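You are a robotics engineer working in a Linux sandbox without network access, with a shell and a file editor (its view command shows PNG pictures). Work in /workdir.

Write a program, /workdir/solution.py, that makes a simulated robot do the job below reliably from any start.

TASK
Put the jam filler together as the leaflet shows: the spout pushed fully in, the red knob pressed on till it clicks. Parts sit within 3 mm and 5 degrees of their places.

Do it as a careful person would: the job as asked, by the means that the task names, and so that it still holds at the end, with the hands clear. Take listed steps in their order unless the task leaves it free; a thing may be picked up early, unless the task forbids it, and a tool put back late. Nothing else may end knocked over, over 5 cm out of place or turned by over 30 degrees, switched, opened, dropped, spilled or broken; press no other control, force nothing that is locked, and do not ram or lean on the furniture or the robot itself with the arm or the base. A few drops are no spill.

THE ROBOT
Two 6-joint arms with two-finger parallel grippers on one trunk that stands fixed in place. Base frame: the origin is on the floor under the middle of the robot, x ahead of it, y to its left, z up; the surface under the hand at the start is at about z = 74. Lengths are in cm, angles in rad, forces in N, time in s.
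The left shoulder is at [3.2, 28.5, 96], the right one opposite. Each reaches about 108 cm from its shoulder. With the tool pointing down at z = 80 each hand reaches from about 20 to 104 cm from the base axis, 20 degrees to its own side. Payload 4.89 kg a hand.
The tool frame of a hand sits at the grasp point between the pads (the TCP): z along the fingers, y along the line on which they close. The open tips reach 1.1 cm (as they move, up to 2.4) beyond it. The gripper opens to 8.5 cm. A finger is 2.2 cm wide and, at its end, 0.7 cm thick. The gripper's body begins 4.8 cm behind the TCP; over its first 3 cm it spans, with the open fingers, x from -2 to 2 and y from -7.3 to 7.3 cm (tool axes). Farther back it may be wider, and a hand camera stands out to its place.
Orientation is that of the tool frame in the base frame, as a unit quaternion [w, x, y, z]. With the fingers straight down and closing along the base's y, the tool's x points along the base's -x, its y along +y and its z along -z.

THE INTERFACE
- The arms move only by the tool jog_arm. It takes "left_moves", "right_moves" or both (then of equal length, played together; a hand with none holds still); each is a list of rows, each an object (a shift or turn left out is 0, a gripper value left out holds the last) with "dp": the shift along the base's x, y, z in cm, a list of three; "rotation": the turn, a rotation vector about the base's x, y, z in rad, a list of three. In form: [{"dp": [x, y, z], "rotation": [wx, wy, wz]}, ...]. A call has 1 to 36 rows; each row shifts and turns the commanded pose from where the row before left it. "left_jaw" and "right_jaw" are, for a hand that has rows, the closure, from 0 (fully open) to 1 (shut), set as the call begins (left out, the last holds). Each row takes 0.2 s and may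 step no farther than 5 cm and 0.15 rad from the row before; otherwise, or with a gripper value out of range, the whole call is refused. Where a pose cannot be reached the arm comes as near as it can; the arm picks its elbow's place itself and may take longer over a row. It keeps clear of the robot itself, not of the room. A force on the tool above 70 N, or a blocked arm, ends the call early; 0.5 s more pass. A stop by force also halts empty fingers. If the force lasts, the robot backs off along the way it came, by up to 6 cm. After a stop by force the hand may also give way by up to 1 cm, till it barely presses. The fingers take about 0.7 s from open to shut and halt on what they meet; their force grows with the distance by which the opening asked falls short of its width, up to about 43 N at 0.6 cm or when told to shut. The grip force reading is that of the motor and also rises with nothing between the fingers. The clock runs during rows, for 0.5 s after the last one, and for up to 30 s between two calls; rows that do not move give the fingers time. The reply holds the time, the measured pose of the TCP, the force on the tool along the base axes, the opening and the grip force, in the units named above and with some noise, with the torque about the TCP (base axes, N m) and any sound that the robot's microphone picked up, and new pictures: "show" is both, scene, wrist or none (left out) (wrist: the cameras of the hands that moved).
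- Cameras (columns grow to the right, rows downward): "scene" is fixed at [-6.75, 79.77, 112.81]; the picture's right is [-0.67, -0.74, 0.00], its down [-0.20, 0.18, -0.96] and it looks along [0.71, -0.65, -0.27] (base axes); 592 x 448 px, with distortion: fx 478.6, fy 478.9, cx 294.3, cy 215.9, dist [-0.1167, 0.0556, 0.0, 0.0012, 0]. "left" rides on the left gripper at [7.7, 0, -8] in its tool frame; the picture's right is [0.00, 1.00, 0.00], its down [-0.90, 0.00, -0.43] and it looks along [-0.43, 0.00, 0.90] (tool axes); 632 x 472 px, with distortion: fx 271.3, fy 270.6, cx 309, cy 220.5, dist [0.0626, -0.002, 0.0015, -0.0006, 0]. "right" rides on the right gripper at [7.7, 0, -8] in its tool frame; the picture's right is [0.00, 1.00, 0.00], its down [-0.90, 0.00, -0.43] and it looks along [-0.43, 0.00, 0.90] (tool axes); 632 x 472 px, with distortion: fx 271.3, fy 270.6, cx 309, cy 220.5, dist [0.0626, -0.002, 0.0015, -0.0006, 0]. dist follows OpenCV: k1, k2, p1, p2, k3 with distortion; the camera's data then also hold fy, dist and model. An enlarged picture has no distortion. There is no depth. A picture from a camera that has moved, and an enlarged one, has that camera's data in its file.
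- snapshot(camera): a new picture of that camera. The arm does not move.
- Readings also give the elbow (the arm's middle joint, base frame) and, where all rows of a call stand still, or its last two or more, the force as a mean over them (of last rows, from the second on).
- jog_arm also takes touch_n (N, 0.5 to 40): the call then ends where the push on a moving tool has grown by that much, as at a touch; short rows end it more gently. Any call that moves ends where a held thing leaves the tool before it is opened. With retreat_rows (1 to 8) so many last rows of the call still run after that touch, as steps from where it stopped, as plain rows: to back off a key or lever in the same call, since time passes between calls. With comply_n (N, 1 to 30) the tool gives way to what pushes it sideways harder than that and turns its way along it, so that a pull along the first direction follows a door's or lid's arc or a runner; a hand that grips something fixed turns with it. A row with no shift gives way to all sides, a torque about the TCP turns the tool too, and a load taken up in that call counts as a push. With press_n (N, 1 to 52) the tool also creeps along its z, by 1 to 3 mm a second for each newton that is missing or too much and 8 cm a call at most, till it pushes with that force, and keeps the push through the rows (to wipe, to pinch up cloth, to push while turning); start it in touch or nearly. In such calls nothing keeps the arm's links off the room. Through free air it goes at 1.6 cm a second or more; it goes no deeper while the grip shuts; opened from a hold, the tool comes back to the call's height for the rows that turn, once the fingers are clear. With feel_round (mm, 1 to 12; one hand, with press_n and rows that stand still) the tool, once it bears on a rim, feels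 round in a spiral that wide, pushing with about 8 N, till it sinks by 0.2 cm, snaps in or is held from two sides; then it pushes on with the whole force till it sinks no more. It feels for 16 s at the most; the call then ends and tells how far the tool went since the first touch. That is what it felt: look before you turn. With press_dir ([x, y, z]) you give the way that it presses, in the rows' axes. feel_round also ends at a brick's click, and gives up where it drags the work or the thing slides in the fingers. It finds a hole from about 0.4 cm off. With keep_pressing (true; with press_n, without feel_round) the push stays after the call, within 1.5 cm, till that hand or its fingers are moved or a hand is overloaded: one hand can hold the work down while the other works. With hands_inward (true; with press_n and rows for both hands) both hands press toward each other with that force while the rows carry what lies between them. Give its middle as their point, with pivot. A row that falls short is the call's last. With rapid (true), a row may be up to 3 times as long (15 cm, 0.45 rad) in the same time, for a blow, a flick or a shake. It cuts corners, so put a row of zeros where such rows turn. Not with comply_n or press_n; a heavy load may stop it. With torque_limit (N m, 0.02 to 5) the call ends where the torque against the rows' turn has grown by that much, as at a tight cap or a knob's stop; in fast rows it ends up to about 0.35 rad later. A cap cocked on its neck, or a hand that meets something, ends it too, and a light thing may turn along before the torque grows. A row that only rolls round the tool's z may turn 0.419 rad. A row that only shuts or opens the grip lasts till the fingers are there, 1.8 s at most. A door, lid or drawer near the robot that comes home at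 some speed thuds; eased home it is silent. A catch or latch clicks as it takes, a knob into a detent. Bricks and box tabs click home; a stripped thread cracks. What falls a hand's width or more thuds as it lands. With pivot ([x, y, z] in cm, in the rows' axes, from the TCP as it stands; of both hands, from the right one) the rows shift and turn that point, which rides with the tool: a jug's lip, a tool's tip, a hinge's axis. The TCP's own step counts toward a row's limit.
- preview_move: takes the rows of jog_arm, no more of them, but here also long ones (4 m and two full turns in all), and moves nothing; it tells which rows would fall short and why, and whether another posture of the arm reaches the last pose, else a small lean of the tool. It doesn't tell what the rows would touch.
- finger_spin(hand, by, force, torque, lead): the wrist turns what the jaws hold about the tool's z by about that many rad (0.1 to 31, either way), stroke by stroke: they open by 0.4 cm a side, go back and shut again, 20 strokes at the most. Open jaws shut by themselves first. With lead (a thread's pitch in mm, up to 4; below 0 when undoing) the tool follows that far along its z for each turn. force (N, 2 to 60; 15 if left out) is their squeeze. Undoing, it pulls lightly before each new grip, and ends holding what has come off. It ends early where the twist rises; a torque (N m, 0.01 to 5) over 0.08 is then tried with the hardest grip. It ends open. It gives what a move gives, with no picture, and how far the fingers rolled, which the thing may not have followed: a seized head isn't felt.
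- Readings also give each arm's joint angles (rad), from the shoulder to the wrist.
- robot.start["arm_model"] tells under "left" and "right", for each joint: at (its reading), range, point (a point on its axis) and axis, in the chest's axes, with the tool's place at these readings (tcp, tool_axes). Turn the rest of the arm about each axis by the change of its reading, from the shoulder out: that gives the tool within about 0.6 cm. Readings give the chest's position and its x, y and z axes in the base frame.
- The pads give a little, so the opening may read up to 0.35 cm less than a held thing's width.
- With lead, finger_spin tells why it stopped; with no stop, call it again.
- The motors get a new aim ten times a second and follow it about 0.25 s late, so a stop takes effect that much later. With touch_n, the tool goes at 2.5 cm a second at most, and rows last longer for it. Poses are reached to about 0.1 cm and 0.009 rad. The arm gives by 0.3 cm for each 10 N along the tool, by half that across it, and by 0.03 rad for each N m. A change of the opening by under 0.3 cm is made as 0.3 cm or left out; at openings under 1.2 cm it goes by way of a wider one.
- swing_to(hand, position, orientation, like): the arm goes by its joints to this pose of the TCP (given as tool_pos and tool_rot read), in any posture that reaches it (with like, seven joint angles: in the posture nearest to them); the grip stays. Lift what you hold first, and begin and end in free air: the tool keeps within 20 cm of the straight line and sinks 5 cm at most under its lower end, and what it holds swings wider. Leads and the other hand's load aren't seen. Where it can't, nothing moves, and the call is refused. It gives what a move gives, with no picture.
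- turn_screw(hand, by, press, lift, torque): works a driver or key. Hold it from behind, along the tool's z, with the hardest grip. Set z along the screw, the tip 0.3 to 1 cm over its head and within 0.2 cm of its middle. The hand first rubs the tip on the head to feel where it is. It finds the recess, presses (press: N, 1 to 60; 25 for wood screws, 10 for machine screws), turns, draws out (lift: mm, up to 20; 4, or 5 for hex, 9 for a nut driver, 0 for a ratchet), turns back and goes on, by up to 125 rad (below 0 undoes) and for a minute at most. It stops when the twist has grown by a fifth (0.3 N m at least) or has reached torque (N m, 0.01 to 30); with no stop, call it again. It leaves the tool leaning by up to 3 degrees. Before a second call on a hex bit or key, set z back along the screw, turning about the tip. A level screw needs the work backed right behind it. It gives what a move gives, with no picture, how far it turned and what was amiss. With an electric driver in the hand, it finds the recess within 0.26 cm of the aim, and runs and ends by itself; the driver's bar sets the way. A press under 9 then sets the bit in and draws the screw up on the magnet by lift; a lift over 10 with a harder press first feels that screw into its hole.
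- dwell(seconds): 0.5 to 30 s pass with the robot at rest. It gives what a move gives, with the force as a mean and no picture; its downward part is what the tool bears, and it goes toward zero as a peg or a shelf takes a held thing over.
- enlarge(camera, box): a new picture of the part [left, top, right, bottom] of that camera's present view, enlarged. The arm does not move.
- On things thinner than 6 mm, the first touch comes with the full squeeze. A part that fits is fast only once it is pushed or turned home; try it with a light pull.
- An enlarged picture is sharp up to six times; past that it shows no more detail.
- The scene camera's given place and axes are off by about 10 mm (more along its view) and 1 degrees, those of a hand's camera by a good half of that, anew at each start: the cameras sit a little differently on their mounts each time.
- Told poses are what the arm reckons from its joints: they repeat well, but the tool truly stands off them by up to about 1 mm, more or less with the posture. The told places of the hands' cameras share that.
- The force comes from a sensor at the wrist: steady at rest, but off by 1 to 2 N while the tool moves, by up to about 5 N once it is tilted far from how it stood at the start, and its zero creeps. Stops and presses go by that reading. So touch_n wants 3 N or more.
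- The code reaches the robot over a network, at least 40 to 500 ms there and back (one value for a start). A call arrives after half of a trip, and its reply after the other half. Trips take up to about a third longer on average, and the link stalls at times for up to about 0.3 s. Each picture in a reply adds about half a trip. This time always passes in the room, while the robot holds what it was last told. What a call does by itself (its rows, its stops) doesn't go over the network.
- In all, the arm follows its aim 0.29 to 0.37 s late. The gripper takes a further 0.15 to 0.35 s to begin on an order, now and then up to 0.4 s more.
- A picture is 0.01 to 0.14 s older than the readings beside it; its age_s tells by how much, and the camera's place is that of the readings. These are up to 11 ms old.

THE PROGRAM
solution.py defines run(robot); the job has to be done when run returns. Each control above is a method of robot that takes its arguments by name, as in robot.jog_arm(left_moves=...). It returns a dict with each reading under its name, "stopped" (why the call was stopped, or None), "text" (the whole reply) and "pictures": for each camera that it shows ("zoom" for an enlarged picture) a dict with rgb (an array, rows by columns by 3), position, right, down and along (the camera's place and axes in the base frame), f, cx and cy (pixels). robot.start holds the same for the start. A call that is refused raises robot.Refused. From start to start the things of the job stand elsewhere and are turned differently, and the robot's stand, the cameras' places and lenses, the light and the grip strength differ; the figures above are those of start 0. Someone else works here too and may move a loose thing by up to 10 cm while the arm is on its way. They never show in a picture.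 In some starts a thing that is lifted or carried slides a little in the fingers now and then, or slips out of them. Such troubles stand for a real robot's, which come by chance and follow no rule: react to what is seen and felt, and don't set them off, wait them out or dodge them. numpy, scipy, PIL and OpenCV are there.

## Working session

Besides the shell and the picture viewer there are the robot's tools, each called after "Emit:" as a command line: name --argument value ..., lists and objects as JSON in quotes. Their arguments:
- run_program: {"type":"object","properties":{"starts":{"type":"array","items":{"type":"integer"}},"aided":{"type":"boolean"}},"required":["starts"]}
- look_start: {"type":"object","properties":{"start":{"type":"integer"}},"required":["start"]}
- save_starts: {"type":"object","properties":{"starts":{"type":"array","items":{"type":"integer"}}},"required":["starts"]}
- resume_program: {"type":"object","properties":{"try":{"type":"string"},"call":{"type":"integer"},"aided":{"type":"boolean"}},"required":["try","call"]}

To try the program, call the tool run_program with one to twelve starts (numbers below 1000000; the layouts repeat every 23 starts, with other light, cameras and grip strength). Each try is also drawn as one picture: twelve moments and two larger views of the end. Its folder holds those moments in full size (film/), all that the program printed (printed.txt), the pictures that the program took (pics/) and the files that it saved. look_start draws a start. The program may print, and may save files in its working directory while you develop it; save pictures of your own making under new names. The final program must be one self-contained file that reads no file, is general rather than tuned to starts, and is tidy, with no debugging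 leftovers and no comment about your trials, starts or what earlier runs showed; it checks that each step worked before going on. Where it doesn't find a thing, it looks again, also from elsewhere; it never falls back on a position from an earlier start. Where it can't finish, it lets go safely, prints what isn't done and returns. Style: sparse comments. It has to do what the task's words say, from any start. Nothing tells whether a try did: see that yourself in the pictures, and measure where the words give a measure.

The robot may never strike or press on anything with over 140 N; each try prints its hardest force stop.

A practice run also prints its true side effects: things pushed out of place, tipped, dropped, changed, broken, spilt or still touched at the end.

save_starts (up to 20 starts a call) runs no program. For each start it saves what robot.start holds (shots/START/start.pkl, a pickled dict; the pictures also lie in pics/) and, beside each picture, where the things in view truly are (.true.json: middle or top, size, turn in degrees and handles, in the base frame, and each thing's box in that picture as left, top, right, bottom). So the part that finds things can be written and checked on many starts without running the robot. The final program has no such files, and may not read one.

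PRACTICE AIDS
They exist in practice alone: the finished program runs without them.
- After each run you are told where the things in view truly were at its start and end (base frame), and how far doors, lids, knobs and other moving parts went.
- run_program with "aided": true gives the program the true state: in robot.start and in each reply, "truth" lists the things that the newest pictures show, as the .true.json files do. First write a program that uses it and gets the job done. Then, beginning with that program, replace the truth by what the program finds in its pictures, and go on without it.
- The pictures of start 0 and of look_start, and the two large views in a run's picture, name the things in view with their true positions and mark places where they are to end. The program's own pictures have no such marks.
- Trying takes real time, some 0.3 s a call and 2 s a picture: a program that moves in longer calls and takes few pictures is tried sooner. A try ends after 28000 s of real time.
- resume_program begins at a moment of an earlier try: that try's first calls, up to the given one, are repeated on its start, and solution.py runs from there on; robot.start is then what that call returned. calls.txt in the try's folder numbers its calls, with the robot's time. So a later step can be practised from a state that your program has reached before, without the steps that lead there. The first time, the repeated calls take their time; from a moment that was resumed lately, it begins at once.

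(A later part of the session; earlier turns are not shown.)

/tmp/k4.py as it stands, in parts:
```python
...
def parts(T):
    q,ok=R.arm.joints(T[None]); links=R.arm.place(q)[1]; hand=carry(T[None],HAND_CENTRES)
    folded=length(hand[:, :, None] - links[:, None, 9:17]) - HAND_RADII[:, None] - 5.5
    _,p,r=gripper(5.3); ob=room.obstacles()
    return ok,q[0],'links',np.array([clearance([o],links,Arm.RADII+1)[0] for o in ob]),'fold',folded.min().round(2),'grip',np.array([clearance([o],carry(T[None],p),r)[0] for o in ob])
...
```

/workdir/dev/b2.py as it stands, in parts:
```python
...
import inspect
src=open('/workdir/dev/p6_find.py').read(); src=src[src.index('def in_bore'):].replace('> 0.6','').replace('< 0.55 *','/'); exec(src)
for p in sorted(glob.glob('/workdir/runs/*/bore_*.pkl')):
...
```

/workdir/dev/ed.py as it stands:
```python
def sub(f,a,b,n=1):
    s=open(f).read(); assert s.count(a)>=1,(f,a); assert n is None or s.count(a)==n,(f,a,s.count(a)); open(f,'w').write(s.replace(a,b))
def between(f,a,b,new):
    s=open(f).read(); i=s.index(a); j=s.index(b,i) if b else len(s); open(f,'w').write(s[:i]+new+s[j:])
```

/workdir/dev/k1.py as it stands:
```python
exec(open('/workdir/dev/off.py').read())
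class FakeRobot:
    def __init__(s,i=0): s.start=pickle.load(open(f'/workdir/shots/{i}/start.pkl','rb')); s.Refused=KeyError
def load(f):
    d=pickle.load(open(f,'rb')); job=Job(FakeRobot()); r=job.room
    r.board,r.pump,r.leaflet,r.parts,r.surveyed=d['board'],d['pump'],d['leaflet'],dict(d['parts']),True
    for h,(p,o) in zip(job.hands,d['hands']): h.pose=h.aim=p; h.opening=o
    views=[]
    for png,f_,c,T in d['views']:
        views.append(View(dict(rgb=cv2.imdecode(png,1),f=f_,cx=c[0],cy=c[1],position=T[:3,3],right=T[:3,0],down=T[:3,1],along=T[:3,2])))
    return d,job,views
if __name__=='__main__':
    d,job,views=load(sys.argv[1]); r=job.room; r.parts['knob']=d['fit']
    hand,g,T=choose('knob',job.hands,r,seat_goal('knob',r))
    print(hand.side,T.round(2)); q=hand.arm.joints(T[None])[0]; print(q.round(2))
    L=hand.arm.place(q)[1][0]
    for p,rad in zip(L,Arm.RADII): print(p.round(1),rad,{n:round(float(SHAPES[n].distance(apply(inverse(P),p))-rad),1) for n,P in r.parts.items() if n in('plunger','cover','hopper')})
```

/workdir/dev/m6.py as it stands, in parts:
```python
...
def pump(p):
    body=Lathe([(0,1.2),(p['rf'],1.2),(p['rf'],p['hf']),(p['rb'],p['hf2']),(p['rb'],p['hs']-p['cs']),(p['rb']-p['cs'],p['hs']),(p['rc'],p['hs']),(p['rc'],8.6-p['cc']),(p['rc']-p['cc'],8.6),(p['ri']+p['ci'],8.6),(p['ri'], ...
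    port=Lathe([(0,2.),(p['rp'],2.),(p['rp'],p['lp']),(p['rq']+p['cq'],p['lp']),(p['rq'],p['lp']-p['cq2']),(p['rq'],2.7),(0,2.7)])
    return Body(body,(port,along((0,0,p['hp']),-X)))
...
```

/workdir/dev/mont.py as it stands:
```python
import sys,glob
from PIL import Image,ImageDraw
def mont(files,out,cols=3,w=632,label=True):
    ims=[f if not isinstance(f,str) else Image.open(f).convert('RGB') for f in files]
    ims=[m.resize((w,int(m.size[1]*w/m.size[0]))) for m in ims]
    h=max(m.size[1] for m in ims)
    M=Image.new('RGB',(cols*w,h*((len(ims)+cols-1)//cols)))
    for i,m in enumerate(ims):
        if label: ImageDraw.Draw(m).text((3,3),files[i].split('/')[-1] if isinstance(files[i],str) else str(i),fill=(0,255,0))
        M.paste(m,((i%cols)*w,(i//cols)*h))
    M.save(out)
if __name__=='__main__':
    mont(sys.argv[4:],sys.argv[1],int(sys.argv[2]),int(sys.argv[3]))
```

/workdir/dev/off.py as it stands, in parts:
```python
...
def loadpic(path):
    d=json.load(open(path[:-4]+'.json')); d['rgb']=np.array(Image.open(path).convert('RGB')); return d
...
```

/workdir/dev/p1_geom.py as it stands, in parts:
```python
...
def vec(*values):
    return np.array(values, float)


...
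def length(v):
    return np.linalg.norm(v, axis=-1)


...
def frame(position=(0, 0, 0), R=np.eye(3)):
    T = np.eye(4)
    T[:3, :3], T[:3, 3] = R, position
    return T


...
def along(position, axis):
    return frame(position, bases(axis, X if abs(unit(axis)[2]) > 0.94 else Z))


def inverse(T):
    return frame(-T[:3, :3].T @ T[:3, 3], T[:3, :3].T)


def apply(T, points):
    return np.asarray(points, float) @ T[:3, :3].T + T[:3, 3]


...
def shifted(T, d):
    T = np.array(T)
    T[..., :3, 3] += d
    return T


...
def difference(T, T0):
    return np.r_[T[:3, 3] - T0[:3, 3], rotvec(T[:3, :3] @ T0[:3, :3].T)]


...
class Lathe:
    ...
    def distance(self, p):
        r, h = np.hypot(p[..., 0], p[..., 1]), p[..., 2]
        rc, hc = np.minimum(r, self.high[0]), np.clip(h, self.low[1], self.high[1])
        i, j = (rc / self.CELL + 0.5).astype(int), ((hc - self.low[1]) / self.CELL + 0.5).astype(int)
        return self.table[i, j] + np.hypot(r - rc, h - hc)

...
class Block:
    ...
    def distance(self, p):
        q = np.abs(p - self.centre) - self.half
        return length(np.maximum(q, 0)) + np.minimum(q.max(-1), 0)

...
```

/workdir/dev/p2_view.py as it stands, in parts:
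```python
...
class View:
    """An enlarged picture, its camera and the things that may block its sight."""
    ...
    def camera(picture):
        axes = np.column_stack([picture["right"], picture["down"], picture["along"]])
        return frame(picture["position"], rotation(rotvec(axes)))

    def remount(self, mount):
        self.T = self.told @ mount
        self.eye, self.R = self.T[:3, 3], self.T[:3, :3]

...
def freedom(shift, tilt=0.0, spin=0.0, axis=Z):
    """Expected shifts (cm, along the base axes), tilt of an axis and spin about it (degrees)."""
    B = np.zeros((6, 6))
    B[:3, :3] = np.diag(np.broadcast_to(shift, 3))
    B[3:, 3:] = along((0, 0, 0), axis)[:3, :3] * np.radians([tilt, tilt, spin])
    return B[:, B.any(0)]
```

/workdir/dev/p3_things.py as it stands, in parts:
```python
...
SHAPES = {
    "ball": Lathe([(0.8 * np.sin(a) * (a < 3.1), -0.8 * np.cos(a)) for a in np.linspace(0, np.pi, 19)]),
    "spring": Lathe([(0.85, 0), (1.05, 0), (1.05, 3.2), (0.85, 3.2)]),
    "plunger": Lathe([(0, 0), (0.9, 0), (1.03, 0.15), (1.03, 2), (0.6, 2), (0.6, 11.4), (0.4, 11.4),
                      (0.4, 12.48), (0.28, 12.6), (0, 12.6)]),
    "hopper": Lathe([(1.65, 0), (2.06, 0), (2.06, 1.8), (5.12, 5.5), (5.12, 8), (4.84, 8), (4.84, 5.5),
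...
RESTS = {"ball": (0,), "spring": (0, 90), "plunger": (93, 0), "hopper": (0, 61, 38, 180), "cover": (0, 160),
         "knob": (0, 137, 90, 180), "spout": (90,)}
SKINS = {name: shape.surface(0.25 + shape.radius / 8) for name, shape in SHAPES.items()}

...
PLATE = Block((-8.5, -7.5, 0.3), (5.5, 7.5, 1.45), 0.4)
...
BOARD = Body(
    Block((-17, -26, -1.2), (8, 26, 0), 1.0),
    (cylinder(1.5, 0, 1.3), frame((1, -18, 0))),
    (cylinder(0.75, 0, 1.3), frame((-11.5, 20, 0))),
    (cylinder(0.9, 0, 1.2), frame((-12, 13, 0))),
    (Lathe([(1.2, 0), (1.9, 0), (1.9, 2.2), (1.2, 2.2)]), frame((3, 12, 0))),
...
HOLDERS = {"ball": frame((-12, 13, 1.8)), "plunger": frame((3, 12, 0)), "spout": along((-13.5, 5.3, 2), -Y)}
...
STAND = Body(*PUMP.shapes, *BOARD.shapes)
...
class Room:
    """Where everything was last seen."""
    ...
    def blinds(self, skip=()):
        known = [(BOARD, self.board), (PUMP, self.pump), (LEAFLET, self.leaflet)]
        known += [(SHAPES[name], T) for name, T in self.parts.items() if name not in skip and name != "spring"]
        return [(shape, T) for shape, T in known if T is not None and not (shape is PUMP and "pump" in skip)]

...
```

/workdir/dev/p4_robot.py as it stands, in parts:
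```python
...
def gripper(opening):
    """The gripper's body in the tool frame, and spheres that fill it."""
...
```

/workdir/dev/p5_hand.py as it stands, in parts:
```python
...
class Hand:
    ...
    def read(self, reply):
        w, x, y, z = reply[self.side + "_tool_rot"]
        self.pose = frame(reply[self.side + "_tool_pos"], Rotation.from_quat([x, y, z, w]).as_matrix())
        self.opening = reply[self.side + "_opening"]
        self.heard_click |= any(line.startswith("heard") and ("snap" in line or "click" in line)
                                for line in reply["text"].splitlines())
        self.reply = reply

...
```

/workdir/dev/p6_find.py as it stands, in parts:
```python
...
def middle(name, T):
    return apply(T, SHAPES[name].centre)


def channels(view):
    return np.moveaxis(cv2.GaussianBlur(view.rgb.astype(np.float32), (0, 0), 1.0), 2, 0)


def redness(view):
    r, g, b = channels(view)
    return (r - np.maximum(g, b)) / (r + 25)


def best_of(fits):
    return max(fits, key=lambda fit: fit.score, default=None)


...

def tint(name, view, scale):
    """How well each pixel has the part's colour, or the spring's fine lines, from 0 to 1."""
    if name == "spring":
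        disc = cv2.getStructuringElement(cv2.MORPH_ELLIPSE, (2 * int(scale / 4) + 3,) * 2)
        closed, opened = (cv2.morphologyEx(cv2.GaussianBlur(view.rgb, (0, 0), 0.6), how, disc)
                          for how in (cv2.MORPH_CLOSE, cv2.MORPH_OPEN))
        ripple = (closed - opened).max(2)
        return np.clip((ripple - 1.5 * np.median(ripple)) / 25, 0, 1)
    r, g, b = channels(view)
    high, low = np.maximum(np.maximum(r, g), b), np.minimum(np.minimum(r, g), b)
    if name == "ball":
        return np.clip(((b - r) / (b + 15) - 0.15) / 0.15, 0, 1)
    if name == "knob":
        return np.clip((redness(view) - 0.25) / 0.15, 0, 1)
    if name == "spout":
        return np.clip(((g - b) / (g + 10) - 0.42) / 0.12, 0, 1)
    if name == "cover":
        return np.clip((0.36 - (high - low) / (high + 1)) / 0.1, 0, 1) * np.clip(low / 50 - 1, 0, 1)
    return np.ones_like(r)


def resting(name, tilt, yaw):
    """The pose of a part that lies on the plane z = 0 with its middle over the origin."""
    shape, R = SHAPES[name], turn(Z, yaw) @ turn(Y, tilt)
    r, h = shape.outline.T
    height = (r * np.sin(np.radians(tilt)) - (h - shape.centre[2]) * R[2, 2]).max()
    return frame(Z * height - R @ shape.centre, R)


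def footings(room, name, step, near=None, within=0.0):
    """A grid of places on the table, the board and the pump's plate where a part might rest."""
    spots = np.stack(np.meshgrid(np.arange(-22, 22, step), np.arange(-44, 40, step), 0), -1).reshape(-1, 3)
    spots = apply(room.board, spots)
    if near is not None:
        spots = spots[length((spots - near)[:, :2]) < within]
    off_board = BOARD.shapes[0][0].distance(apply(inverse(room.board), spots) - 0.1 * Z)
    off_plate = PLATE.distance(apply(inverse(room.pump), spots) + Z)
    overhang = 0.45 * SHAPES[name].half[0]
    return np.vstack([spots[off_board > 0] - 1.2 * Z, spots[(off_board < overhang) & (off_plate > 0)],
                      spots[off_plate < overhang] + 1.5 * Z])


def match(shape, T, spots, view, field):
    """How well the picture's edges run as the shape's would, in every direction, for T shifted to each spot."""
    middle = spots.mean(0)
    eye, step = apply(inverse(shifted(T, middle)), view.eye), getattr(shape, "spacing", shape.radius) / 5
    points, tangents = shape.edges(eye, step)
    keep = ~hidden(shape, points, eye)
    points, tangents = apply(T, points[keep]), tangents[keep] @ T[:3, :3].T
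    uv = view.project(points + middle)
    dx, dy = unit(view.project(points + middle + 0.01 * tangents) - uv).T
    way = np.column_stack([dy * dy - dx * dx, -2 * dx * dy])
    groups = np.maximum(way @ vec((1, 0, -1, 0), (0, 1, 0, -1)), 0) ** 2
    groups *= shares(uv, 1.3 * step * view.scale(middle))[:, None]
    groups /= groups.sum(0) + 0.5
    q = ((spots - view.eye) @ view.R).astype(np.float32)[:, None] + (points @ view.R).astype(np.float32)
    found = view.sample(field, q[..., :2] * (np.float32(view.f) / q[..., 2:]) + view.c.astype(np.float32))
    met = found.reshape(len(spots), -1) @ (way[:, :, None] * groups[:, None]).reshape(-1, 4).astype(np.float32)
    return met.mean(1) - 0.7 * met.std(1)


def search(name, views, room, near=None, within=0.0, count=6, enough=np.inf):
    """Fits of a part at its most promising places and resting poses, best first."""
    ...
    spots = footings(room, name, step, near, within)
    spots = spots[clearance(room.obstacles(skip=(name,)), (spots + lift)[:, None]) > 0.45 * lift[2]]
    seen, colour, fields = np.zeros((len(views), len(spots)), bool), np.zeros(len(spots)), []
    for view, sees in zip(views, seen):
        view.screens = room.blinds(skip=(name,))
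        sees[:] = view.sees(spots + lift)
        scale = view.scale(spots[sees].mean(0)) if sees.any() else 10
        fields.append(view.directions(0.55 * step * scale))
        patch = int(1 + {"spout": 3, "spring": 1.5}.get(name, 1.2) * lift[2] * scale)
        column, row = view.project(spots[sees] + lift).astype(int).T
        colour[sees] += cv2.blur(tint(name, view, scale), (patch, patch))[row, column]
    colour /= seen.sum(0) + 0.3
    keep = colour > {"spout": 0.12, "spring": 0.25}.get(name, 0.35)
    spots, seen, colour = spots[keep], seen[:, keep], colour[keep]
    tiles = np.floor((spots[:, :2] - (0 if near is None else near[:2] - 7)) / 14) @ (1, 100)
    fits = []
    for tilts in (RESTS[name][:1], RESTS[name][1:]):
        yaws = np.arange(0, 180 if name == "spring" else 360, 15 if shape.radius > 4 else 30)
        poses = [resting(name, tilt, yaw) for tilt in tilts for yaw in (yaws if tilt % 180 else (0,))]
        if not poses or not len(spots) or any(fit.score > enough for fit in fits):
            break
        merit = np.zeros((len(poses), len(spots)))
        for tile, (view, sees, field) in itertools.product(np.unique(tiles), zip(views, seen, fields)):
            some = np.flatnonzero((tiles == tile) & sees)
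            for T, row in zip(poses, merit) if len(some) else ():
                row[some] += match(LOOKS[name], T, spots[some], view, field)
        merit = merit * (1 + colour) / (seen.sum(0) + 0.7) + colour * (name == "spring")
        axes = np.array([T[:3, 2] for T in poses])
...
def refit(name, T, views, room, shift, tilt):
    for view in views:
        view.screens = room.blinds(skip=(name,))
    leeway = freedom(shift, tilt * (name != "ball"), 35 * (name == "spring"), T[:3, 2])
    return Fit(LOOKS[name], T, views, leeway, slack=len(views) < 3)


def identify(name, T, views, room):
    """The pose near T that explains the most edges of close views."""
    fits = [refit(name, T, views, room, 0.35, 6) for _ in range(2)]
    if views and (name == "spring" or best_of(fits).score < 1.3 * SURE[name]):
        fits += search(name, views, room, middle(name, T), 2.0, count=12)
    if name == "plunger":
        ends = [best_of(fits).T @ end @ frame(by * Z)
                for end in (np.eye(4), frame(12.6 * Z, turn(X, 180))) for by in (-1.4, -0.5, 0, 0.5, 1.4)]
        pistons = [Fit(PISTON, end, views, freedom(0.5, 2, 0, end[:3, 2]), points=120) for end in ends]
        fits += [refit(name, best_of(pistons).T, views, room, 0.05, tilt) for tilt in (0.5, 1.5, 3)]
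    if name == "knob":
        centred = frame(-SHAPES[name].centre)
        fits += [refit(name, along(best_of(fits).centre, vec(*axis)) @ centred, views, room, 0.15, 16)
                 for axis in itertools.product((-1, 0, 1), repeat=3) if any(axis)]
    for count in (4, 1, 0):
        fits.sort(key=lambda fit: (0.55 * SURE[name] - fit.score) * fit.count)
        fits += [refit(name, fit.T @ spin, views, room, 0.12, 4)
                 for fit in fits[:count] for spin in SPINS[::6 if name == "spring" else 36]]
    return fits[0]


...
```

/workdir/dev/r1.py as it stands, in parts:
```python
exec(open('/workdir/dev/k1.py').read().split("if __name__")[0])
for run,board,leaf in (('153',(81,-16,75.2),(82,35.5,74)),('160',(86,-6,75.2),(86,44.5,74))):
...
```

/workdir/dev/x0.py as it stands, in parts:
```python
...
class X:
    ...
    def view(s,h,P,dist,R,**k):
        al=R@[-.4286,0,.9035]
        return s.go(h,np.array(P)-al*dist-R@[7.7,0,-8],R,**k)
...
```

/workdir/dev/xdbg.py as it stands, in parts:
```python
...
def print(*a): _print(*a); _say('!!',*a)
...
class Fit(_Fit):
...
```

```bash
cd /workdir; python3 -W ignore dev/lg.py runs/035* | grep -v " miss \|last fit\|seated .* False\|aligned\|picked"; ls runs/035_start203/*.jpg | tail -8; ls runs/035_start203/*.pkl
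```

```text
== 035_start201
[38 69s] stock ball,plunger,spout,cover,knob,hopper,spring
[104 311s] !! forced drop of plunger at [3.0,12.0,8.2]
[106 317s] !! the plunger slipped out of the fingers
[138 398s] plan hopper:right w4.12 th80 sp2 p1.5 z[0.3,-0.4,-0.9]
[175 506s] !! forced drop of cover at [-10.5,-9.3,16.9]
[177 512s] !! the cover slipped out of the fingers
[210 596s] plan knob:right w3.6 th150 sp2 p2.1 z[0.0,0.2,-1.0]
[223 670s] set down
[227 677s] plan knob:right w3.6 th-30 sp2 p0.4 z[0.7,-0.6,-0.5]
[271 806s] !! forced drop of spout at [-12.0,3.5,6.7]
[273 812s] !! the spout slipped out of the fingers
[280 831s] inspect spout False [0.18,0.14] [-13.5,-0.4,1.4] [-0.31,-0.94,0.15] err[-0.17,-1.76,-1.08] tilt 81/92 alt 0.06
[292 860s] stock 
[296 876s] inspect spout False [0.2,0.15] [-10.3,0.7,2.0] [-0.06,1.0,0.08] err[3.08,-0.65,-0.52] tilt 86/92 alt 0.11
[308 903s] stock spout
[335 990s] end
== 035_start202
[38 63s] stock ball,plunger,spout,cover,knob,hopper,spring
[105 298s] !! forced drop of plunger at [2.8,12.0,7.5]
[107 304s] !! the plunger slipped out of the fingers
[173 473s]    jog right F [0.8,0.5,-0.9] open 3.79  ['heard: thud']
[173 473s] !! forced drop of cover at [-9.1,-16.4,14.4]
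[175 479s] !! the cover slipped out of the fingers
[253 667s] !! forced drop of spout at [-10.8,4.2,3.9]
[255 672s] !! the spout slipped out of the fingers
[283 738s] end
== 035_start203
[38 70s] stock ball,plunger,spout,cover,knob,hopper,spring
[106 314s] !! forced drop of plunger at [2.5,11.1,9.1]
[108 320s] !! the plunger slipped out of the fingers
[117 342s] inspect plunger False [0.28,0.05] [3.3,8.1,-0.4] [-1.0,-0.01,-0.02] err[-6.81,-8.79,-0.77] tilt 91/100 alt 0.08
[128 378s] stock plunger,spout,cover,knob,hopper
[133 420s] !! the plunger can't be taken where it lies
[140 445s] !! the plunger can't be taken where it lies
[147 467s] !! the plunger can't be taken where it lies
[154 488s] !! the plunger can't be taken where it lies
[161 512s] !! the plunger can't be taken where it lies
[168 540s] !! the plunger can't be taken where it lies
[168 540s] !! Stopped: the plunger could not be fitted. Not fitted: plunger,hopper,cover,knob,spout.
[169 553s] end
== 035_start204
[38 66s] stock ball,plunger,spout,cover,knob,hopper,spring
[106 307s] !! forced drop of plunger at [-1.7,7.9,9.4]
[108 312s] !! the plunger slipped out of the fingers
[116 329s] inspect plunger False [0.28,0.29] [-0.6,7.6,2.1] [-1.0,-0.0,-0.01] err[6.68,-9.55,1.27] tilt 90/93 alt 0.27
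[127 361s] stock plunger,spout,cover,knob,hopper
[132 408s] inspect plunger False [0.09,0.17] [21.9,38.8,-0.7] [0.15,-0.99,0.08] err[29.17,21.62,-1.57] tilt 85/93 alt 0.11
[136 425s] inspect plunger False [0.38,0.16] [-7.4,21.4,1.6] [-0.29,-0.95,0.14] err[-0.13,4.2,0.78] tilt 82/93 alt 0.27
[140 442s] inspect plunger False [0.27,0.29] [-2.6,6.7,1.7] [1.0,0.0,0.0] err[4.71,-10.54,0.85] tilt 90/93 alt 0.23
[151 472s] stock plunger,spout,cover,knob,hopper
[156 514s] inspect plunger False [0.33,0.3] [-2.3,7.5,3.2] [-1.0,-0.0,-0.0] err[4.95,-9.72,2.34] tilt 90/93 alt 0.3
[160 537s] inspect plunger True [0.4,0.72] [-7.4,17.2,0.9] [0.22,0.97,-0.05] err[-0.06,-0.04,-0.01] tilt 93/93 alt 0.15
[160 537s] plan plunger:left w1.2 th-70 sp2 p2.2 z[-0.1,-0.4,-0.9]
[186 626s] plan hopper:right w0.4 th-50 sp2 p0.7 z[0.2,0.1,-1.0]
[219 710s]    jog right F [0.3,0.2,-0.8] open 3.83  ['heard: thud']
[219 710s] !! forced drop of cover at [-9.2,-23.4,9.8]
[221 716s] !! the cover slipped out of the fingers
[302 937s] !! forced drop of spout at [-10.8,4.2,3.9]
[304 943s] !! the spout slipped out of the fingers
[311 956s] inspect spout True [0.4,0.61] [-12.8,0.9,1.7] [-0.38,-0.88,0.29] err[0.11,0.08,-0.19] tilt 73/73 alt 0.0
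[311 956s] plan spout:right w2.3 th40 sp2 p0.6 z[0.2,0.5,-0.8]
[334 1029s] end
== 035_start205
[38 69s] stock ball,plunger,spout,cover,knob,hopper,spring
[45 120s] plan ball:right w1.6 th0 sp2 p0.4 z[-0.0,-0.0,-1.0]
[79 237s] !! the fingers missed the spring
[87 262s] inspect spring False [0.03,0.04] [4.7,25.0,1.1] [0.05,-0.0,1.0] err[3.78,4.48,-0.44] tilt 3/0 alt 0.0
[99 296s] stock plunger,spout,cover,knob,hopper,spring
[137 442s] !! forced drop of plunger at [0.2,5.4,8.9]
[139 447s] !! the plunger slipped out of the fingers
[204 629s] !! forced drop of cover at [-8.1,-10.3,16.3]
[206 635s] !! the cover slipped out of the fingers
[283 847s] !! forced drop of spout at [-10.8,4.1,3.9]
[285 853s] !! the spout slipped out of the fingers
[294 876s] !! the spout can't be taken where it lies
[303 913s] plan spout:right w2.3 th40 sp2 p1.0 z[0.2,0.6,-0.8]
[327 992s] end
== 035_start206
[38 69s] stock ball,plunger,spout,cover,knob,hopper,spring
[107 307s] !! forced drop of plunger at [2.0,9.7,6.6]
[109 313s] !! the plunger slipped out of the fingers
[117 330s] inspect plunger False [0.36,0.07] [2.0,8.3,0.1] [-1.0,-0.01,-0.01] err[12.81,-0.84,-0.79] tilt 90/93 alt 0.09
[128 364s] stock plunger,spout,cover,knob,hopper
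[133 404s] inspect plunger True [0.49,0.43] [-4.8,7.1,0.7] [1.0,-0.0,0.0] err[6.03,-1.97,-0.2] tilt 90/93 alt 0.14
[133 404s] !! the plunger can't be taken where it lies
[142 436s] inspect plunger False [0.19,0.4] [-2.6,6.7,1.6] [-1.0,-0.01,0.03] err[8.26,-2.44,0.76] tilt 88/93 alt 0.33
[153 466s] stock plunger,spout,cover,knob,hopper
[158 506s] inspect plunger False [0.25,0.3] [-5.0,7.7,2.1] [-1.0,-0.0,0.0] err[5.82,-1.41,1.28] tilt 90/93 alt 0.27
[162 532s] inspect plunger False [0.29,0.28] [-2.8,7.5,2.3] [-1.0,0.0,-0.0] err[8.0,-1.57,1.45] tilt 90/93 alt 0.29
[167 560s] inspect plunger False [0.33,0.29] [-4.4,-7.6,2.2] [1.0,-0.0,-0.0] err[6.45,-16.7,1.33] tilt 90/93 alt 0.29
[179 596s] stock plunger,spout,cover,knob,hopper
[184 636s] plan plunger:left w1.2 th-80 sp2 p2.3 z[0.2,0.2,-1.0]
[211 738s] plan hopper:right w0.4 th-50 sp2 p0.7 z[0.2,0.1,-1.0]
[244 823s]    jog right F [-0.4,0.9,0.4] open 3.83  ['heard: thud']
[244 823s] !! forced drop of cover at [-10.7,-17.3,10.9]
[246 829s] !! the cover slipped out of the fingers
[324 1036s] !! forced drop of spout at [-10.7,4.2,3.8]
[326 1042s] !! the spout slipped out of the fingers
[356 1129s] end
runs/035_start203/o154_inspect_plunger.jpg
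runs/035_start203/o154_trouble.jpg
runs/035_start203/o157_seated_plunger.jpg
runs/035_start203/o161_inspect_plunger.jpg
runs/035_start203/o161_trouble.jpg
runs/035_start203/o164_seated_plunger.jpg
runs/035_start203/o168_inspect_plunger.jpg
runs/035_start203/o168_trouble.jpg
runs/035_start203/bore_ball_65.pkl
runs/035_start203/bore_spring_90.pkl
runs/035_start203/d059_align_ball.pkl
runs/035_start203/d069_inspect_spring.pkl
runs/035_start203/d083_align_spring.pkl
runs/035_start203/d117_inspect_plunger.pkl
```

```bash
cd /workdir; grep "inspect plunger\|stock" runs/035_start203/dbg.txt | cut -c1-200; python3 dev/mont.py /tmp/a.png 1 1264 runs/035_start203/o133_inspect_plunger.jpg runs/035_start206/o133_inspect_plunger.jpg runs/035_start205/o294_inspect_spout.jpg; ls runs/035_start20[146]/o*stock*
```

```text
[38 70s] stock {'ball': ([-12.0, 13.0, 1.9], 0), 'plunger': ([2.9, 12.0, 6.3], 0), 'spout': ([-13.6, 1.1, 2.0], 91), 'cover': ([-13.1, -22.8, 1.5], 0), 'knob': ([-7.4, 19.9, 1.5], 4), 'hopper': ([4.9,
[96 284s] inspect plunger True [0.73, 0.66] [3.0, 12.0, 6.2] [0.0, -0.0, 1.0] err[-0.01, -0.06, -0.16] tilt 0/0 alt 0.07
[117 342s] inspect plunger False [0.28, 0.05] [3.3, 8.1, -0.4] [-1.0, -0.01, -0.02] err[-6.81, -8.79, -0.77] tilt 91/100 alt 0.08
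[128 378s] stock {'plunger': ([10.0, 16.9, 0.2], 100), 'spout': ([-13.6, 1.1, 2.0], 91), 'cover': ([-13.0, -22.8, 1.4], 0), 'knob': ([-7.4, 19.9, 1.5], 4), 'hopper': ([4.9, -23.4, 4.0], 0)}
[133 420s] inspect plunger True [0.79, 0.58] [10.1, 16.9, 0.2] [0.88, 0.44, -0.17] err[-0.01, -0.06, -0.21] tilt 100/100 alt 0.12
[140 445s] inspect plunger True [0.78, 0.48] [10.1, 16.9, 0.2] [0.88, 0.44, -0.17] err[-0.0, -0.05, -0.24] tilt 100/100 alt 0.13
[147 467s] inspect plunger True [0.76, 0.46] [10.1, 16.9, 0.2] [0.88, 0.44, -0.17] err[-0.01, -0.05, -0.23] tilt 100/100 alt 0.12
[154 488s] inspect plunger True [0.75, 0.49] [10.1, 16.9, 0.2] [0.88, 0.44, -0.17] err[-0.0, -0.06, -0.2] tilt 100/100 alt 0.14
[161 512s] inspect plunger True [0.76, 0.49] [10.1, 16.9, 0.2] [0.88, 0.44, -0.17] err[-0.01, -0.08, -0.19] tilt 100/100 alt 0.13
[168 540s] inspect plunger True [0.77, 0.48] [10.1, 16.9, 0.2] [0.88, 0.44, -0.17] err[-0.02, -0.07, -0.18] tilt 100/100 alt 0.13
runs/035_start201/o038_stock.jpg
runs/035_start201/o292_stock.jpg
runs/035_start201/o308_stock.jpg
runs/035_start204/o038_stock.jpg
runs/035_start204/o127_stock.jpg
runs/035_start204/o151_stock.jpg
runs/035_start206/o038_stock.jpg
runs/035_start206/o128_stock.jpg
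runs/035_start206/o153_stock.jpg
runs/035_start206/o179_stock.jpg
```

View /tmp/a.png

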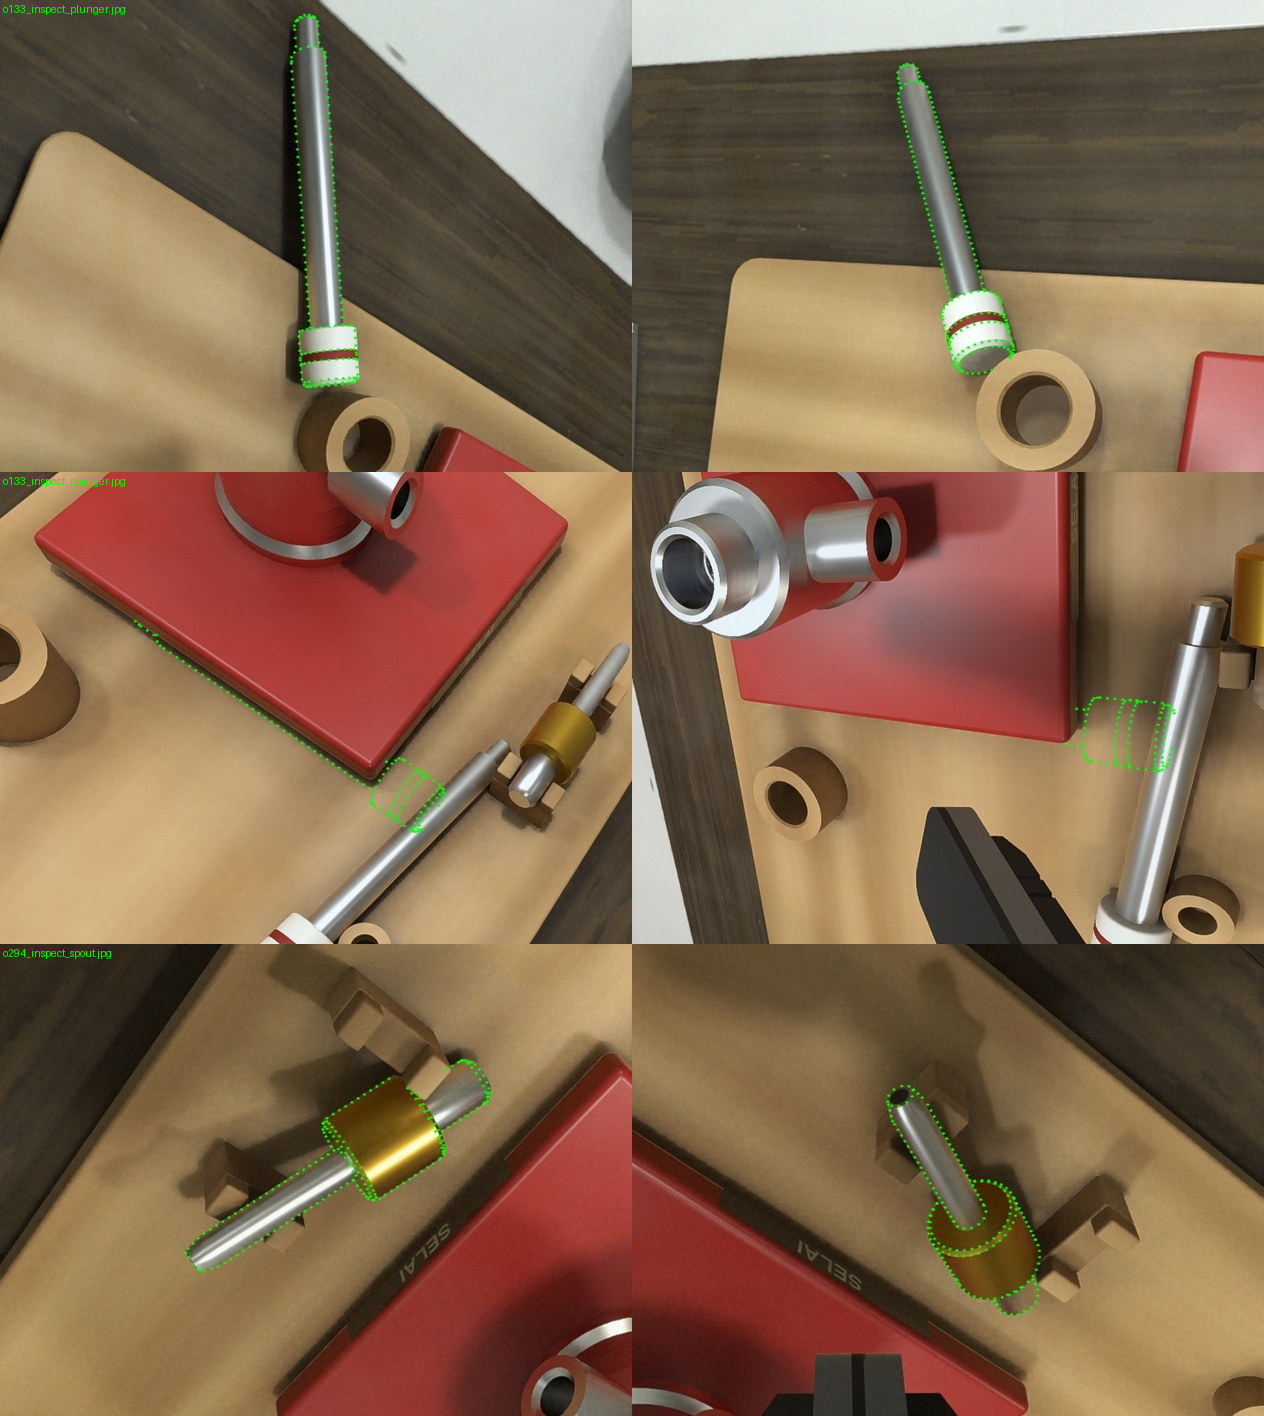

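```bash
cd /workdir; cat runs/035_start204/pics/150_zoom.json | cut -c1-600; ls runs/035_start204/pics | grep png | sed -n '50,110p' | tr '\n' ' '; grep -n "enlarge" runs/035_start204/calls.txt | sed -n '36,62p' | cut -d: -f2 | tr '\n' ';'; grep "stock\|inspect" runs/035_start204/dbg.txt | cut -c1-60
```

```text
156_zoom.png 160_zoom.png 162_zoom.png 165_zoom.png 167_zoom.png 169_zoom.png 171_zoom.png 175_zoom.png 177_zoom.png 181_zoom.png 183_zoom.png 187_zoom.png 189_zoom.png 192_zoom.png 194_zoom.png 197_zoom.png 204_zoom.png 205_zoom.png 207_zoom.png 208_zoom.png 215_zoom.png 217_zoom.png 220_zoom.png 222_zoom.png 226_zoom.png 232_zoom.png 233_zoom.png 235_zoom.png 236_zoom.png 243_zoom.png 244_zoom.png 246_zoom.png 248_zoom.png 252_zoom.png 262_zoom.png 263_zoom.png 265_zoom.png 267_zoom.png 271_zoom.png 277_zoom.png 278_zoom.png 280_zoom.png 281_zoom.png 289_zoom.png 290_zoom.png 293_zoom.png 295_zoom.png 300_zoom.png 306_zoom.png 307_zoom.png 309_zoom.png 310_zoom.png 312_zoom.png 313_zoom.png 320_zoom.png 321_zoom.png 329_zoom.png 330_zoom.png 333_zoom.png 335_zoom.png 340_zoom.png 90 246.6 s enlarge;93 263.0 s enlarge;96 276.9 s enlarge;100 293.8 s enlarge;110 314.7 s enlarge;111 315.2 s enlarge;114 326.2 s enlarge;116 328.8 s enlarge;119 345.7 s enlarge;121 348.6 s enlarge;125 358.1 s enlarge;127 361.3 s enlarge;130 401.4 s enlarge;132 408.1 s enlarge;134 422.2 s enlarge;136 425.3 s enlarge;138 439.2 s enlarge;140 442.5 s enlarge;143 456.2 s enlarge;145 459.5 s enlarge;149 468.8 s enlarge;151 471.9 s enlarge;154 510.7 s enlarge;156 514.4 s enlarge;158 533.4 s enlarge;160 537.3 s enlarge;163 558.6 s enlarge;[38 66s] stock {'ball': ([-12.0, 13.0, 1.8], 0), 'plunger': 
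[45 116s] inspect ball True [0.81, 0.79] [-12.1, 13.0, 1.7] 
[70 184s] inspect spring True [0.46, 0.3] [-15.8, 18.4, 1.4]
[96 277s] inspect plunger True [0.65, 0.71] [2.9, 12.0, 6.4]
[116 329s] inspect plunger False [0.28, 0.29] [-0.6, 7.6, 2.
[127 361s] stock {'plunger': ([20.4, 39.8, 0.4], 108), 'spou
[132 408s] inspect plunger False [0.09, 0.17] [21.9, 38.8, -
[136 425s] inspect plunger False [0.38, 0.16] [-7.4, 21.4, 1
[140 442s] inspect plunger False [0.27, 0.29] [-2.6, 6.7, 1.
[151 472s] stock {'plunger': ([-2.7, 7.4, 1.0], 104), 'spout
[156 514s] inspect plunger False [0.33, 0.3] [-2.3, 7.5, 3.2
[160 537s] inspect plunger True [0.4, 0.72] [-7.4, 17.2, 0.9
[186 626s] inspect hopper True [0.6, 0.56] [12.4, -17.0, 3.3
[210 690s] inspect cover True [0.75, 0.69] [-10.3, -25.8, 1.
[228 731s] inspect cover True [0.69, 0.75] [-9.2, -23.3, 1.4
[254 800s] inspect knob True [0.63, 0.73] [2.5, 24.9, 1.5] [
[292 906s] inspect spout True [0.55, 0.56] [-13.6, 1.1, 2.0]
[311 956s] inspect spout True [0.4, 0.61] [-12.8, 0.9, 1.7] cat: runs/035_start204/pics/150_zoom.json: No such file or directory
```

```bash
cd /workdir; cat runs/035_start204/pics/156_zoom.json | tr -d ' \n' | cut -c1-600; echo; cat > dev/k10.py <<'EOF'
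exec(open('/workdir/dev/k1.py').read().split("if __name__")[0])
import time,re
np.set_printoptions(precision=2,suppress=True,linewidth=200)
def run_views(D):
    """call number -> function giving the View of that enlarge call"""
    calls=[int(l.split()[0]) for l in open(D+'/calls.txt') if 'enlarge' in l]
    files=sorted(glob.glob(D+'/pics/*_zoom.png')); assert len(calls)==len(files),(len(calls),len(files))
    meta={c:json.load(open(f[:-4]+'.json')) for c,f in zip(calls,files)}; mounts={}
    for f in sorted(glob.glob(D+'/d*_inspect*.pkl')):
        d,job,views=load(f)
        for v in views:
            c=min(meta,key=lambda c:np.abs(View.camera(meta[c])-v.T).sum()+abs(meta[c]['f']-v.f)); mounts[meta[c].get('of',meta[c].get('camera'))]=inverse(View.camera(meta[c]))@v.T
    lens=job.right.camera.lens
    def get(c):
        p=loadpic(files[calls.index(c)]); return View(p,mounts.get(p.get('of',p.get('camera')),np.eye(4)),[(gripper(8.5)[0],View.camera(p)@inverse(lens))])
    return calls,get,mounts
EOF
python3 - <<'EOF'
exec(open('/workdir/dev/k10.py').read())
for s in(201,203,204,205,206):
    c,g,m=run_views(f'runs/035_start{s}'); print(s,{k:difference(v,np.eye(4)) for k,v in m.items()},[f.split('/')[-1] for f in sorted(glob.glob(f'runs/035_start{s}/d*insp*.pkl'))])
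EOF
```

```text
{"position":[68.27,-6.17,111.63],"right":[0.139,0.9596,-0.2448],"down":[0.8313,0.0212,0.5555],"along":[0.5382,-0.2806,-0.7947],"f":397.9,"cx":314.9,"cy":313.2,"age_s":0.019}

201 {None: array([-0.17, -0.02,  0.83,  0.  , -0.01, -0.  ])} ['d070_inspect_spring.pkl', 'd210_inspect_knob.pkl', 'd227_inspect_knob.pkl', 'd280_inspect_spout.pkl', 'd296_inspect_spout.pkl']
203 {None: array([-0.25, -0.49,  0.11, -0.  , -0.  , -0.  ])} ['d069_inspect_spring.pkl', 'd117_inspect_plunger.pkl']
204 {None: array([ 0.75,  0.31, -0.85,  0.  , -0.  , -0.  ])} ['d070_inspect_spring.pkl', 'd116_inspect_plunger.pkl', 'd132_inspect_plunger.pkl', 'd136_inspect_plunger.pkl', 'd140_inspect_plunger.pkl', 'd156_inspect_plunger.pkl', 'd254_inspect_knob.pkl']
205 {None: array([-0.08,  0.54, -0.24, -0.01,  0.  ,  0.  ])} ['d071_inspect_spring.pkl', 'd087_inspect_spring.pkl', 'd105_inspect_spring.pkl', 'd239_inspect_knob.pkl']
206 {None: array([ 0.14,  0.13, -0.94,  0.  ,  0.  , -0.01])} ['d070_inspect_spring.pkl', 'd117_inspect_plunger.pkl', 'd142_inspect_plunger.pkl', 'd158_inspect_plunger.pkl', 'd162_inspect_plunger.pkl', 'd167_inspect_plunger.pkl', 'd280_inspect_knob.pkl']
```

```bash
cd /workdir; cat >> dev/k10.py <<'EOF'
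def stock_case(s,call,name):
    D=f'runs/035_start{s}'; calls,get,_=run_views(D); i=calls.index(call)
    f=sorted(glob.glob(D+f'/d*_inspect_{name}.pkl'))[0]; d,job,_=load(f); room=job.room; room.parts.pop(name,None)
    vs=[get(c) for c in calls[i-3:i+1]]
    for v in vs:
        v.remount(np.eye(4))
        for lee in(freedom(.8,.5,.5),freedom(.2,.2,.2)):
            fit=best_of(Fit(STAND,room.pump,[v],lee,points=700) for _ in range(3)); v.remount(inverse(v.told)@room.pump@inverse(fit.T)@v.T)
    return room,vs,np.array(d['truth'][NAMES[name]]['centre'])
EOF
cat > /tmp/k7.py <<'EOF'
exec(open('/workdir/dev/k10.py').read())
cases=[(203,128,'plunger'),(204,127,'plunger'),(204,151,'plunger'),(206,128,'plunger'),(206,153,'plunger'),(206,179,'plunger'),(201,292,'spout'),(201,308,'spout')]
if not os.path.exists('/tmp/cases.pkl'):
    out=[]
    for c in cases:
        room,vs,true=stock_case(*c); out.append((c,room.__dict__,[(v.rgb,v.f,v.c,v.T,v.blinds[0][1]) for v in vs],true))
    pickle.dump(out,open('/tmp/cases.pkl','wb'))
for c,rd,vv,true in pickle.load(open('/tmp/cases.pkl','rb')):
    room=Room(); room.__dict__.update(rd); name=c[2]
    vs=[View(dict(rgb=rgb,f=f,cx=cc[0],cy=cc[1],position=T[:3,3],right=T[:3,0],down=T[:3,1],along=T[:3,2]),blinds=[(gripper(8.5)[0],G)]) for rgb,f,cc,T,G in vv]
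    t0=time.time(); fits=search(name,vs,room,enough=.5)
    print(c,round(time.time()-t0,1),[(round(float(f.score),2),round(float(length(f.centre-true)),1)) for f in fits])
EOF
python3 -W ignore /tmp/k7.py
cd dev; cat > /tmp/e1.py <<'EOF'
exec(open('/workdir/dev/ed.py').read())
sub('p3_things.py','''SKINS = {''','''# Where each part shows its colour: the plunger at its piston, the spout at its brass collar.
MARKS = {**{name: shape.centre for name, shape in SHAPES.items()}, "plunger": 1.0 * Z, "spout": 2.9 * Z}
SKINS = {''')
sub('p6_find.py','''    if name == "cover":
        return np.clip((0.36''','''    if name in ("cover", "plunger"):
        return np.clip((0.36''')
sub('p6_find.py','''{"spout": 3, "spring": 1.5}.get(name, 1.2)''','''(1.5 if name == "spring" else 1.2)''')
sub('p6_find.py','''{"spout": 0.12, "spring": 0.25}.get(name, 0.35)''','''(0.25 if name in ("spout", "spring") else 0.35)''')
sub('p6_find.py','''        yaws = np.arange(0, 180 if name == "spring" else 360, 15 if shape.radius > 4 else 30)
        poses = [resting(name, tilt, yaw) for tilt in tilts for yaw in (yaws if tilt % 180 else (0,))]
''','''        yaws = np.arange(0, 180 if name == "spring" else 360, 5 if name == "plunger" else 15 if shape.radius > 4 else 30)
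        poses = [resting(name, tilt, yaw) for tilt in tilts for yaw in (yaws if tilt % 180 else (0,))]
        poses = [shifted(T, apply(T, MARKS[name]) * (-1, -1, 0)) for T in poses]
''')
sub('p6_find.py','''middle(name, T), 2.0, count=12)''','''middle(name, T), 2 + 1.6 * length(MARKS[name] - centre), count=12)''')
sub('p6_find.py','''    fits = [refit(name, T, views, room, 0.35, 6) for _ in range(2)]
''','''    fits, centre = [refit(name, T, views, room, 0.35, 6) for _ in range(2)], SHAPES[name].centre
''')
sub('p6_find.py','''        centred = frame(-SHAPES[name].centre)
        fits += [refit(name, along(best_of(fits).centre, vec(*axis)) @ centred,''','''        fits += [refit(name, along(best_of(fits).centre, vec(*axis)) @ frame(-centre),''')
EOF
python3 /tmp/e1.py; cd ..; echo; python3 -W ignore /tmp/k7.py
```

```text
(203, 128, 'plunger') 16.2 [(0.5, 0.1), (0.35, 48.7), (0.15, 15.7), (0.14, 46.3), (0.13, 27.6), (0.11, 44.8), (0.08, 24.1), (0.04, 5.5), (0.04, 30.8)]
(204, 127, 'plunger') 15.3 [(0.37, 24.7), (0.36, 1.0), (0.35, 35.8), (0.19, 10.6), (0.16, 4.7), (0.13, 28.7), (0.09, 25.0), (0.08, 13.3), (0.05, 24.7)]
(204, 151, 'plunger') 16.6 [(0.34, 0.6), (0.25, 0.8), (0.17, 10.6), (0.16, 43.0), (0.14, 4.9), (0.07, 13.6), (0.07, 25.5), (0.07, 24.6), (0.06, 19.8)]
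(206, 128, 'plunger') 17.2 [(0.3, 7.1), (0.21, 6.5), (0.15, 18.1), (0.12, 31.9), (0.12, 8.2), (0.1, 10.8), (0.09, 18.3), (0.09, 13.3), (0.04, 17.2)]
(206, 153, 'plunger') 14.6 [(0.25, 5.4), (0.23, 7.5), (0.15, 32.3), (0.11, 18.4), (0.07, 16.3), (0.07, 13.9), (0.06, 34.5), (0.06, 17.4), (0.05, 23.7)]
(206, 179, 'plunger') 13.9 [(0.48, 35.6), (0.39, 1.2), (0.2, 6.5), (0.19, 7.5), (0.14, 32.1), (0.13, 39.0), (0.12, 18.7), (0.1, 14.2), (0.03, 17.8)]
(201, 292, 'spout') 2.9 [(0.02, 2.0)]
(201, 308, 'spout') 2.9 [(0.05, 2.3)]

(203, 128, 'plunger') 26.5 [(0.5, 0.1), (0.34, 21.7), (0.27, 2.5), (0.22, 7.3), (0.17, 46.6), (0.15, 6.8), (0.14, 19.2), (0.12, 48.8), (0.05, 23.6)]
(204, 127, 'plunger') 26.9 [(0.37, 1.0), (0.3, 23.9), (0.26, 49.5), (0.16, 34.9), (0.09, 6.9), (0.08, 12.4), (0.08, 12.8), (0.06, 28.0), (0.05, 26.1)]
(204, 151, 'plunger') 25.6 [(0.38, 1.0), (0.25, 20.7), (0.23, 48.7), (0.2, 13.6), (0.18, 15.8), (0.15, 10.5), (0.12, 7.5), (0.1, 13.8), (0.07, 28.3)]
(206, 128, 'plunger') 31.9 [(0.36, 30.1), (0.31, 0.4), (0.29, 23.6), (0.22, 10.6), (0.2, 35.5), (0.19, 6.2), (0.15, 31.9), (0.08, 20.9), (0.07, 38.2)]
(206, 153, 'plunger') 32.2 [(0.4, 27.5), (0.38, 30.0), (0.28, 5.4), (0.19, 10.7), (0.17, 43.0), (0.15, 23.3), (0.15, 32.3), (0.07, 29.6), (0.07, 34.2)]
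(206, 179, 'plunger') 24.8 [(0.39, 1.1), (0.31, 32.0), (0.2, 32.4), (0.2, 10.5), (0.14, 5.2), (0.12, 25.9), (0.12, 5.8), (0.06, 33.7), (0.03, 26.7)]
(201, 292, 'spout') 3.7 []
(201, 308, 'spout') 3.3 []
```

```bash
cd /workdir/dev; cat > /tmp/e1.py <<'EOF'
exec(open('/workdir/dev/ed.py').read())
between('p6_find.py','def tint(name','def resting(','''def tint(name, view, scale):
    """How well each pixel has the part's colour, the spring's fine lines or the piston's ring, from 0 to 1."""
    def shaped(image, how, radius):
        disc = cv2.getStructuringElement(cv2.MORPH_ELLIPSE, (2 * int(scale * radius) + 3,) * 2)
        return cv2.morphologyEx(image, how, disc)

    if name == "spring":
        smooth = cv2.GaussianBlur(view.rgb, (0, 0), 0.6)
        ripple = (shaped(smooth, cv2.MORPH_CLOSE, 0.25) - shaped(smooth, cv2.MORPH_OPEN, 0.25)).max(2)
        return np.clip((ripple - 1.5 * np.median(ripple)) / 25, 0, 1)
    r, g, b = channels(view)
    high, low = np.maximum(np.maximum(r, g), b), np.minimum(np.minimum(r, g), b)
    white = np.clip((0.36 - (high - low) / (high + 1)) / 0.1, 0, 1) * np.clip(low / 50 - 1, 0, 1)
    if name == "ball":
        return np.clip(((b - r) / (b + 15) - 0.15) / 0.15, 0, 1)
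    if name == "knob":
        return np.clip((redness(view) - 0.25) / 0.15, 0, 1)
    if name == "spout":
        return np.clip(((g - b) / (g + 10) - 0.42) / 0.12, 0, 1)
    if name == "plunger":
        ring = np.clip((redness(view) - 0.2) / 0.1, 0, 1) * shaped(white, cv2.MORPH_CLOSE, 0.4)
        return shaped(ring, cv2.MORPH_DILATE, 0.7)
    return white if name == "cover" else np.ones_like(r)


''')
between('p6_find.py','def footings(','def match(','''def footings(room, name, step, near=None, within=0.0):
    """A grid of places on the table, the board, the pump's plate and its own holder where a part might rest."""
    spots = np.stack(np.meshgrid(np.arange(-22, 22, step), np.arange(-44, 40, step), 0), -1).reshape(-1, 3)
    spots = apply(room.board, spots)
    if near is not None:
        spots = spots[length((spots - near)[:, :2]) < within]
    off_board = BOARD.shapes[0][0].distance(apply(inverse(room.board), spots) - 0.1 * Z)
    off_plate = PLATE.distance(apply(inverse(room.pump), spots) + Z)
    overhang = 0.45 * SHAPES[name].half[0]
    levels = [spots[off_board > 0] - 1.2 * Z, spots[(off_board < overhang) & (off_plate > 0)],
              spots[off_plate < overhang] + 1.5 * Z]
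    if name in HOLDERS:
        levels.append(spots[length(spots - apply(room.board @ HOLDERS[name], MARKS[name])) < 4] + 1.1 * Z)
    return np.vstack(levels)


''')
sub('p3_things.py','"spout": (90,)}\n# Where','"spout": (90, 75, 100)}\n# Where')
EOF
python3 /tmp/e1.py; cd ..; echo; python3 -W ignore /tmp/k7.py
```

```text
(203, 128, 'plunger') 5.6 []
(204, 127, 'plunger') 7.1 [(0.19, 7.6), (0.15, 0.9), (0.1, 2.0), (0.09, 10.4)]
(204, 151, 'plunger') 7.7 [(0.11, 11.9), (0.08, 15.7), (0.05, 21.2)]
(206, 128, 'plunger') 9.1 [(0.33, 0.5), (0.3, 1.7), (0.22, 10.5), (0.09, 10.6), (0.07, 10.9), (0.07, 7.6), (0.03, 4.3)]
(206, 153, 'plunger') 8.0 [(0.47, 0.4), (0.19, 10.7), (0.09, 10.6), (0.07, 8.5), (0.07, 10.9), (0.03, 4.5)]
(206, 179, 'plunger') 5.7 [(0.39, 1.1), (0.2, 10.5), (0.1, 1.3), (0.06, 8.2), (0.06, 10.9)]
(201, 292, 'spout') 5.0 [(0.32, 0.1)]
(201, 308, 'spout') 5.7 [(0.27, 0.1), (0.17, 0.8)]
```

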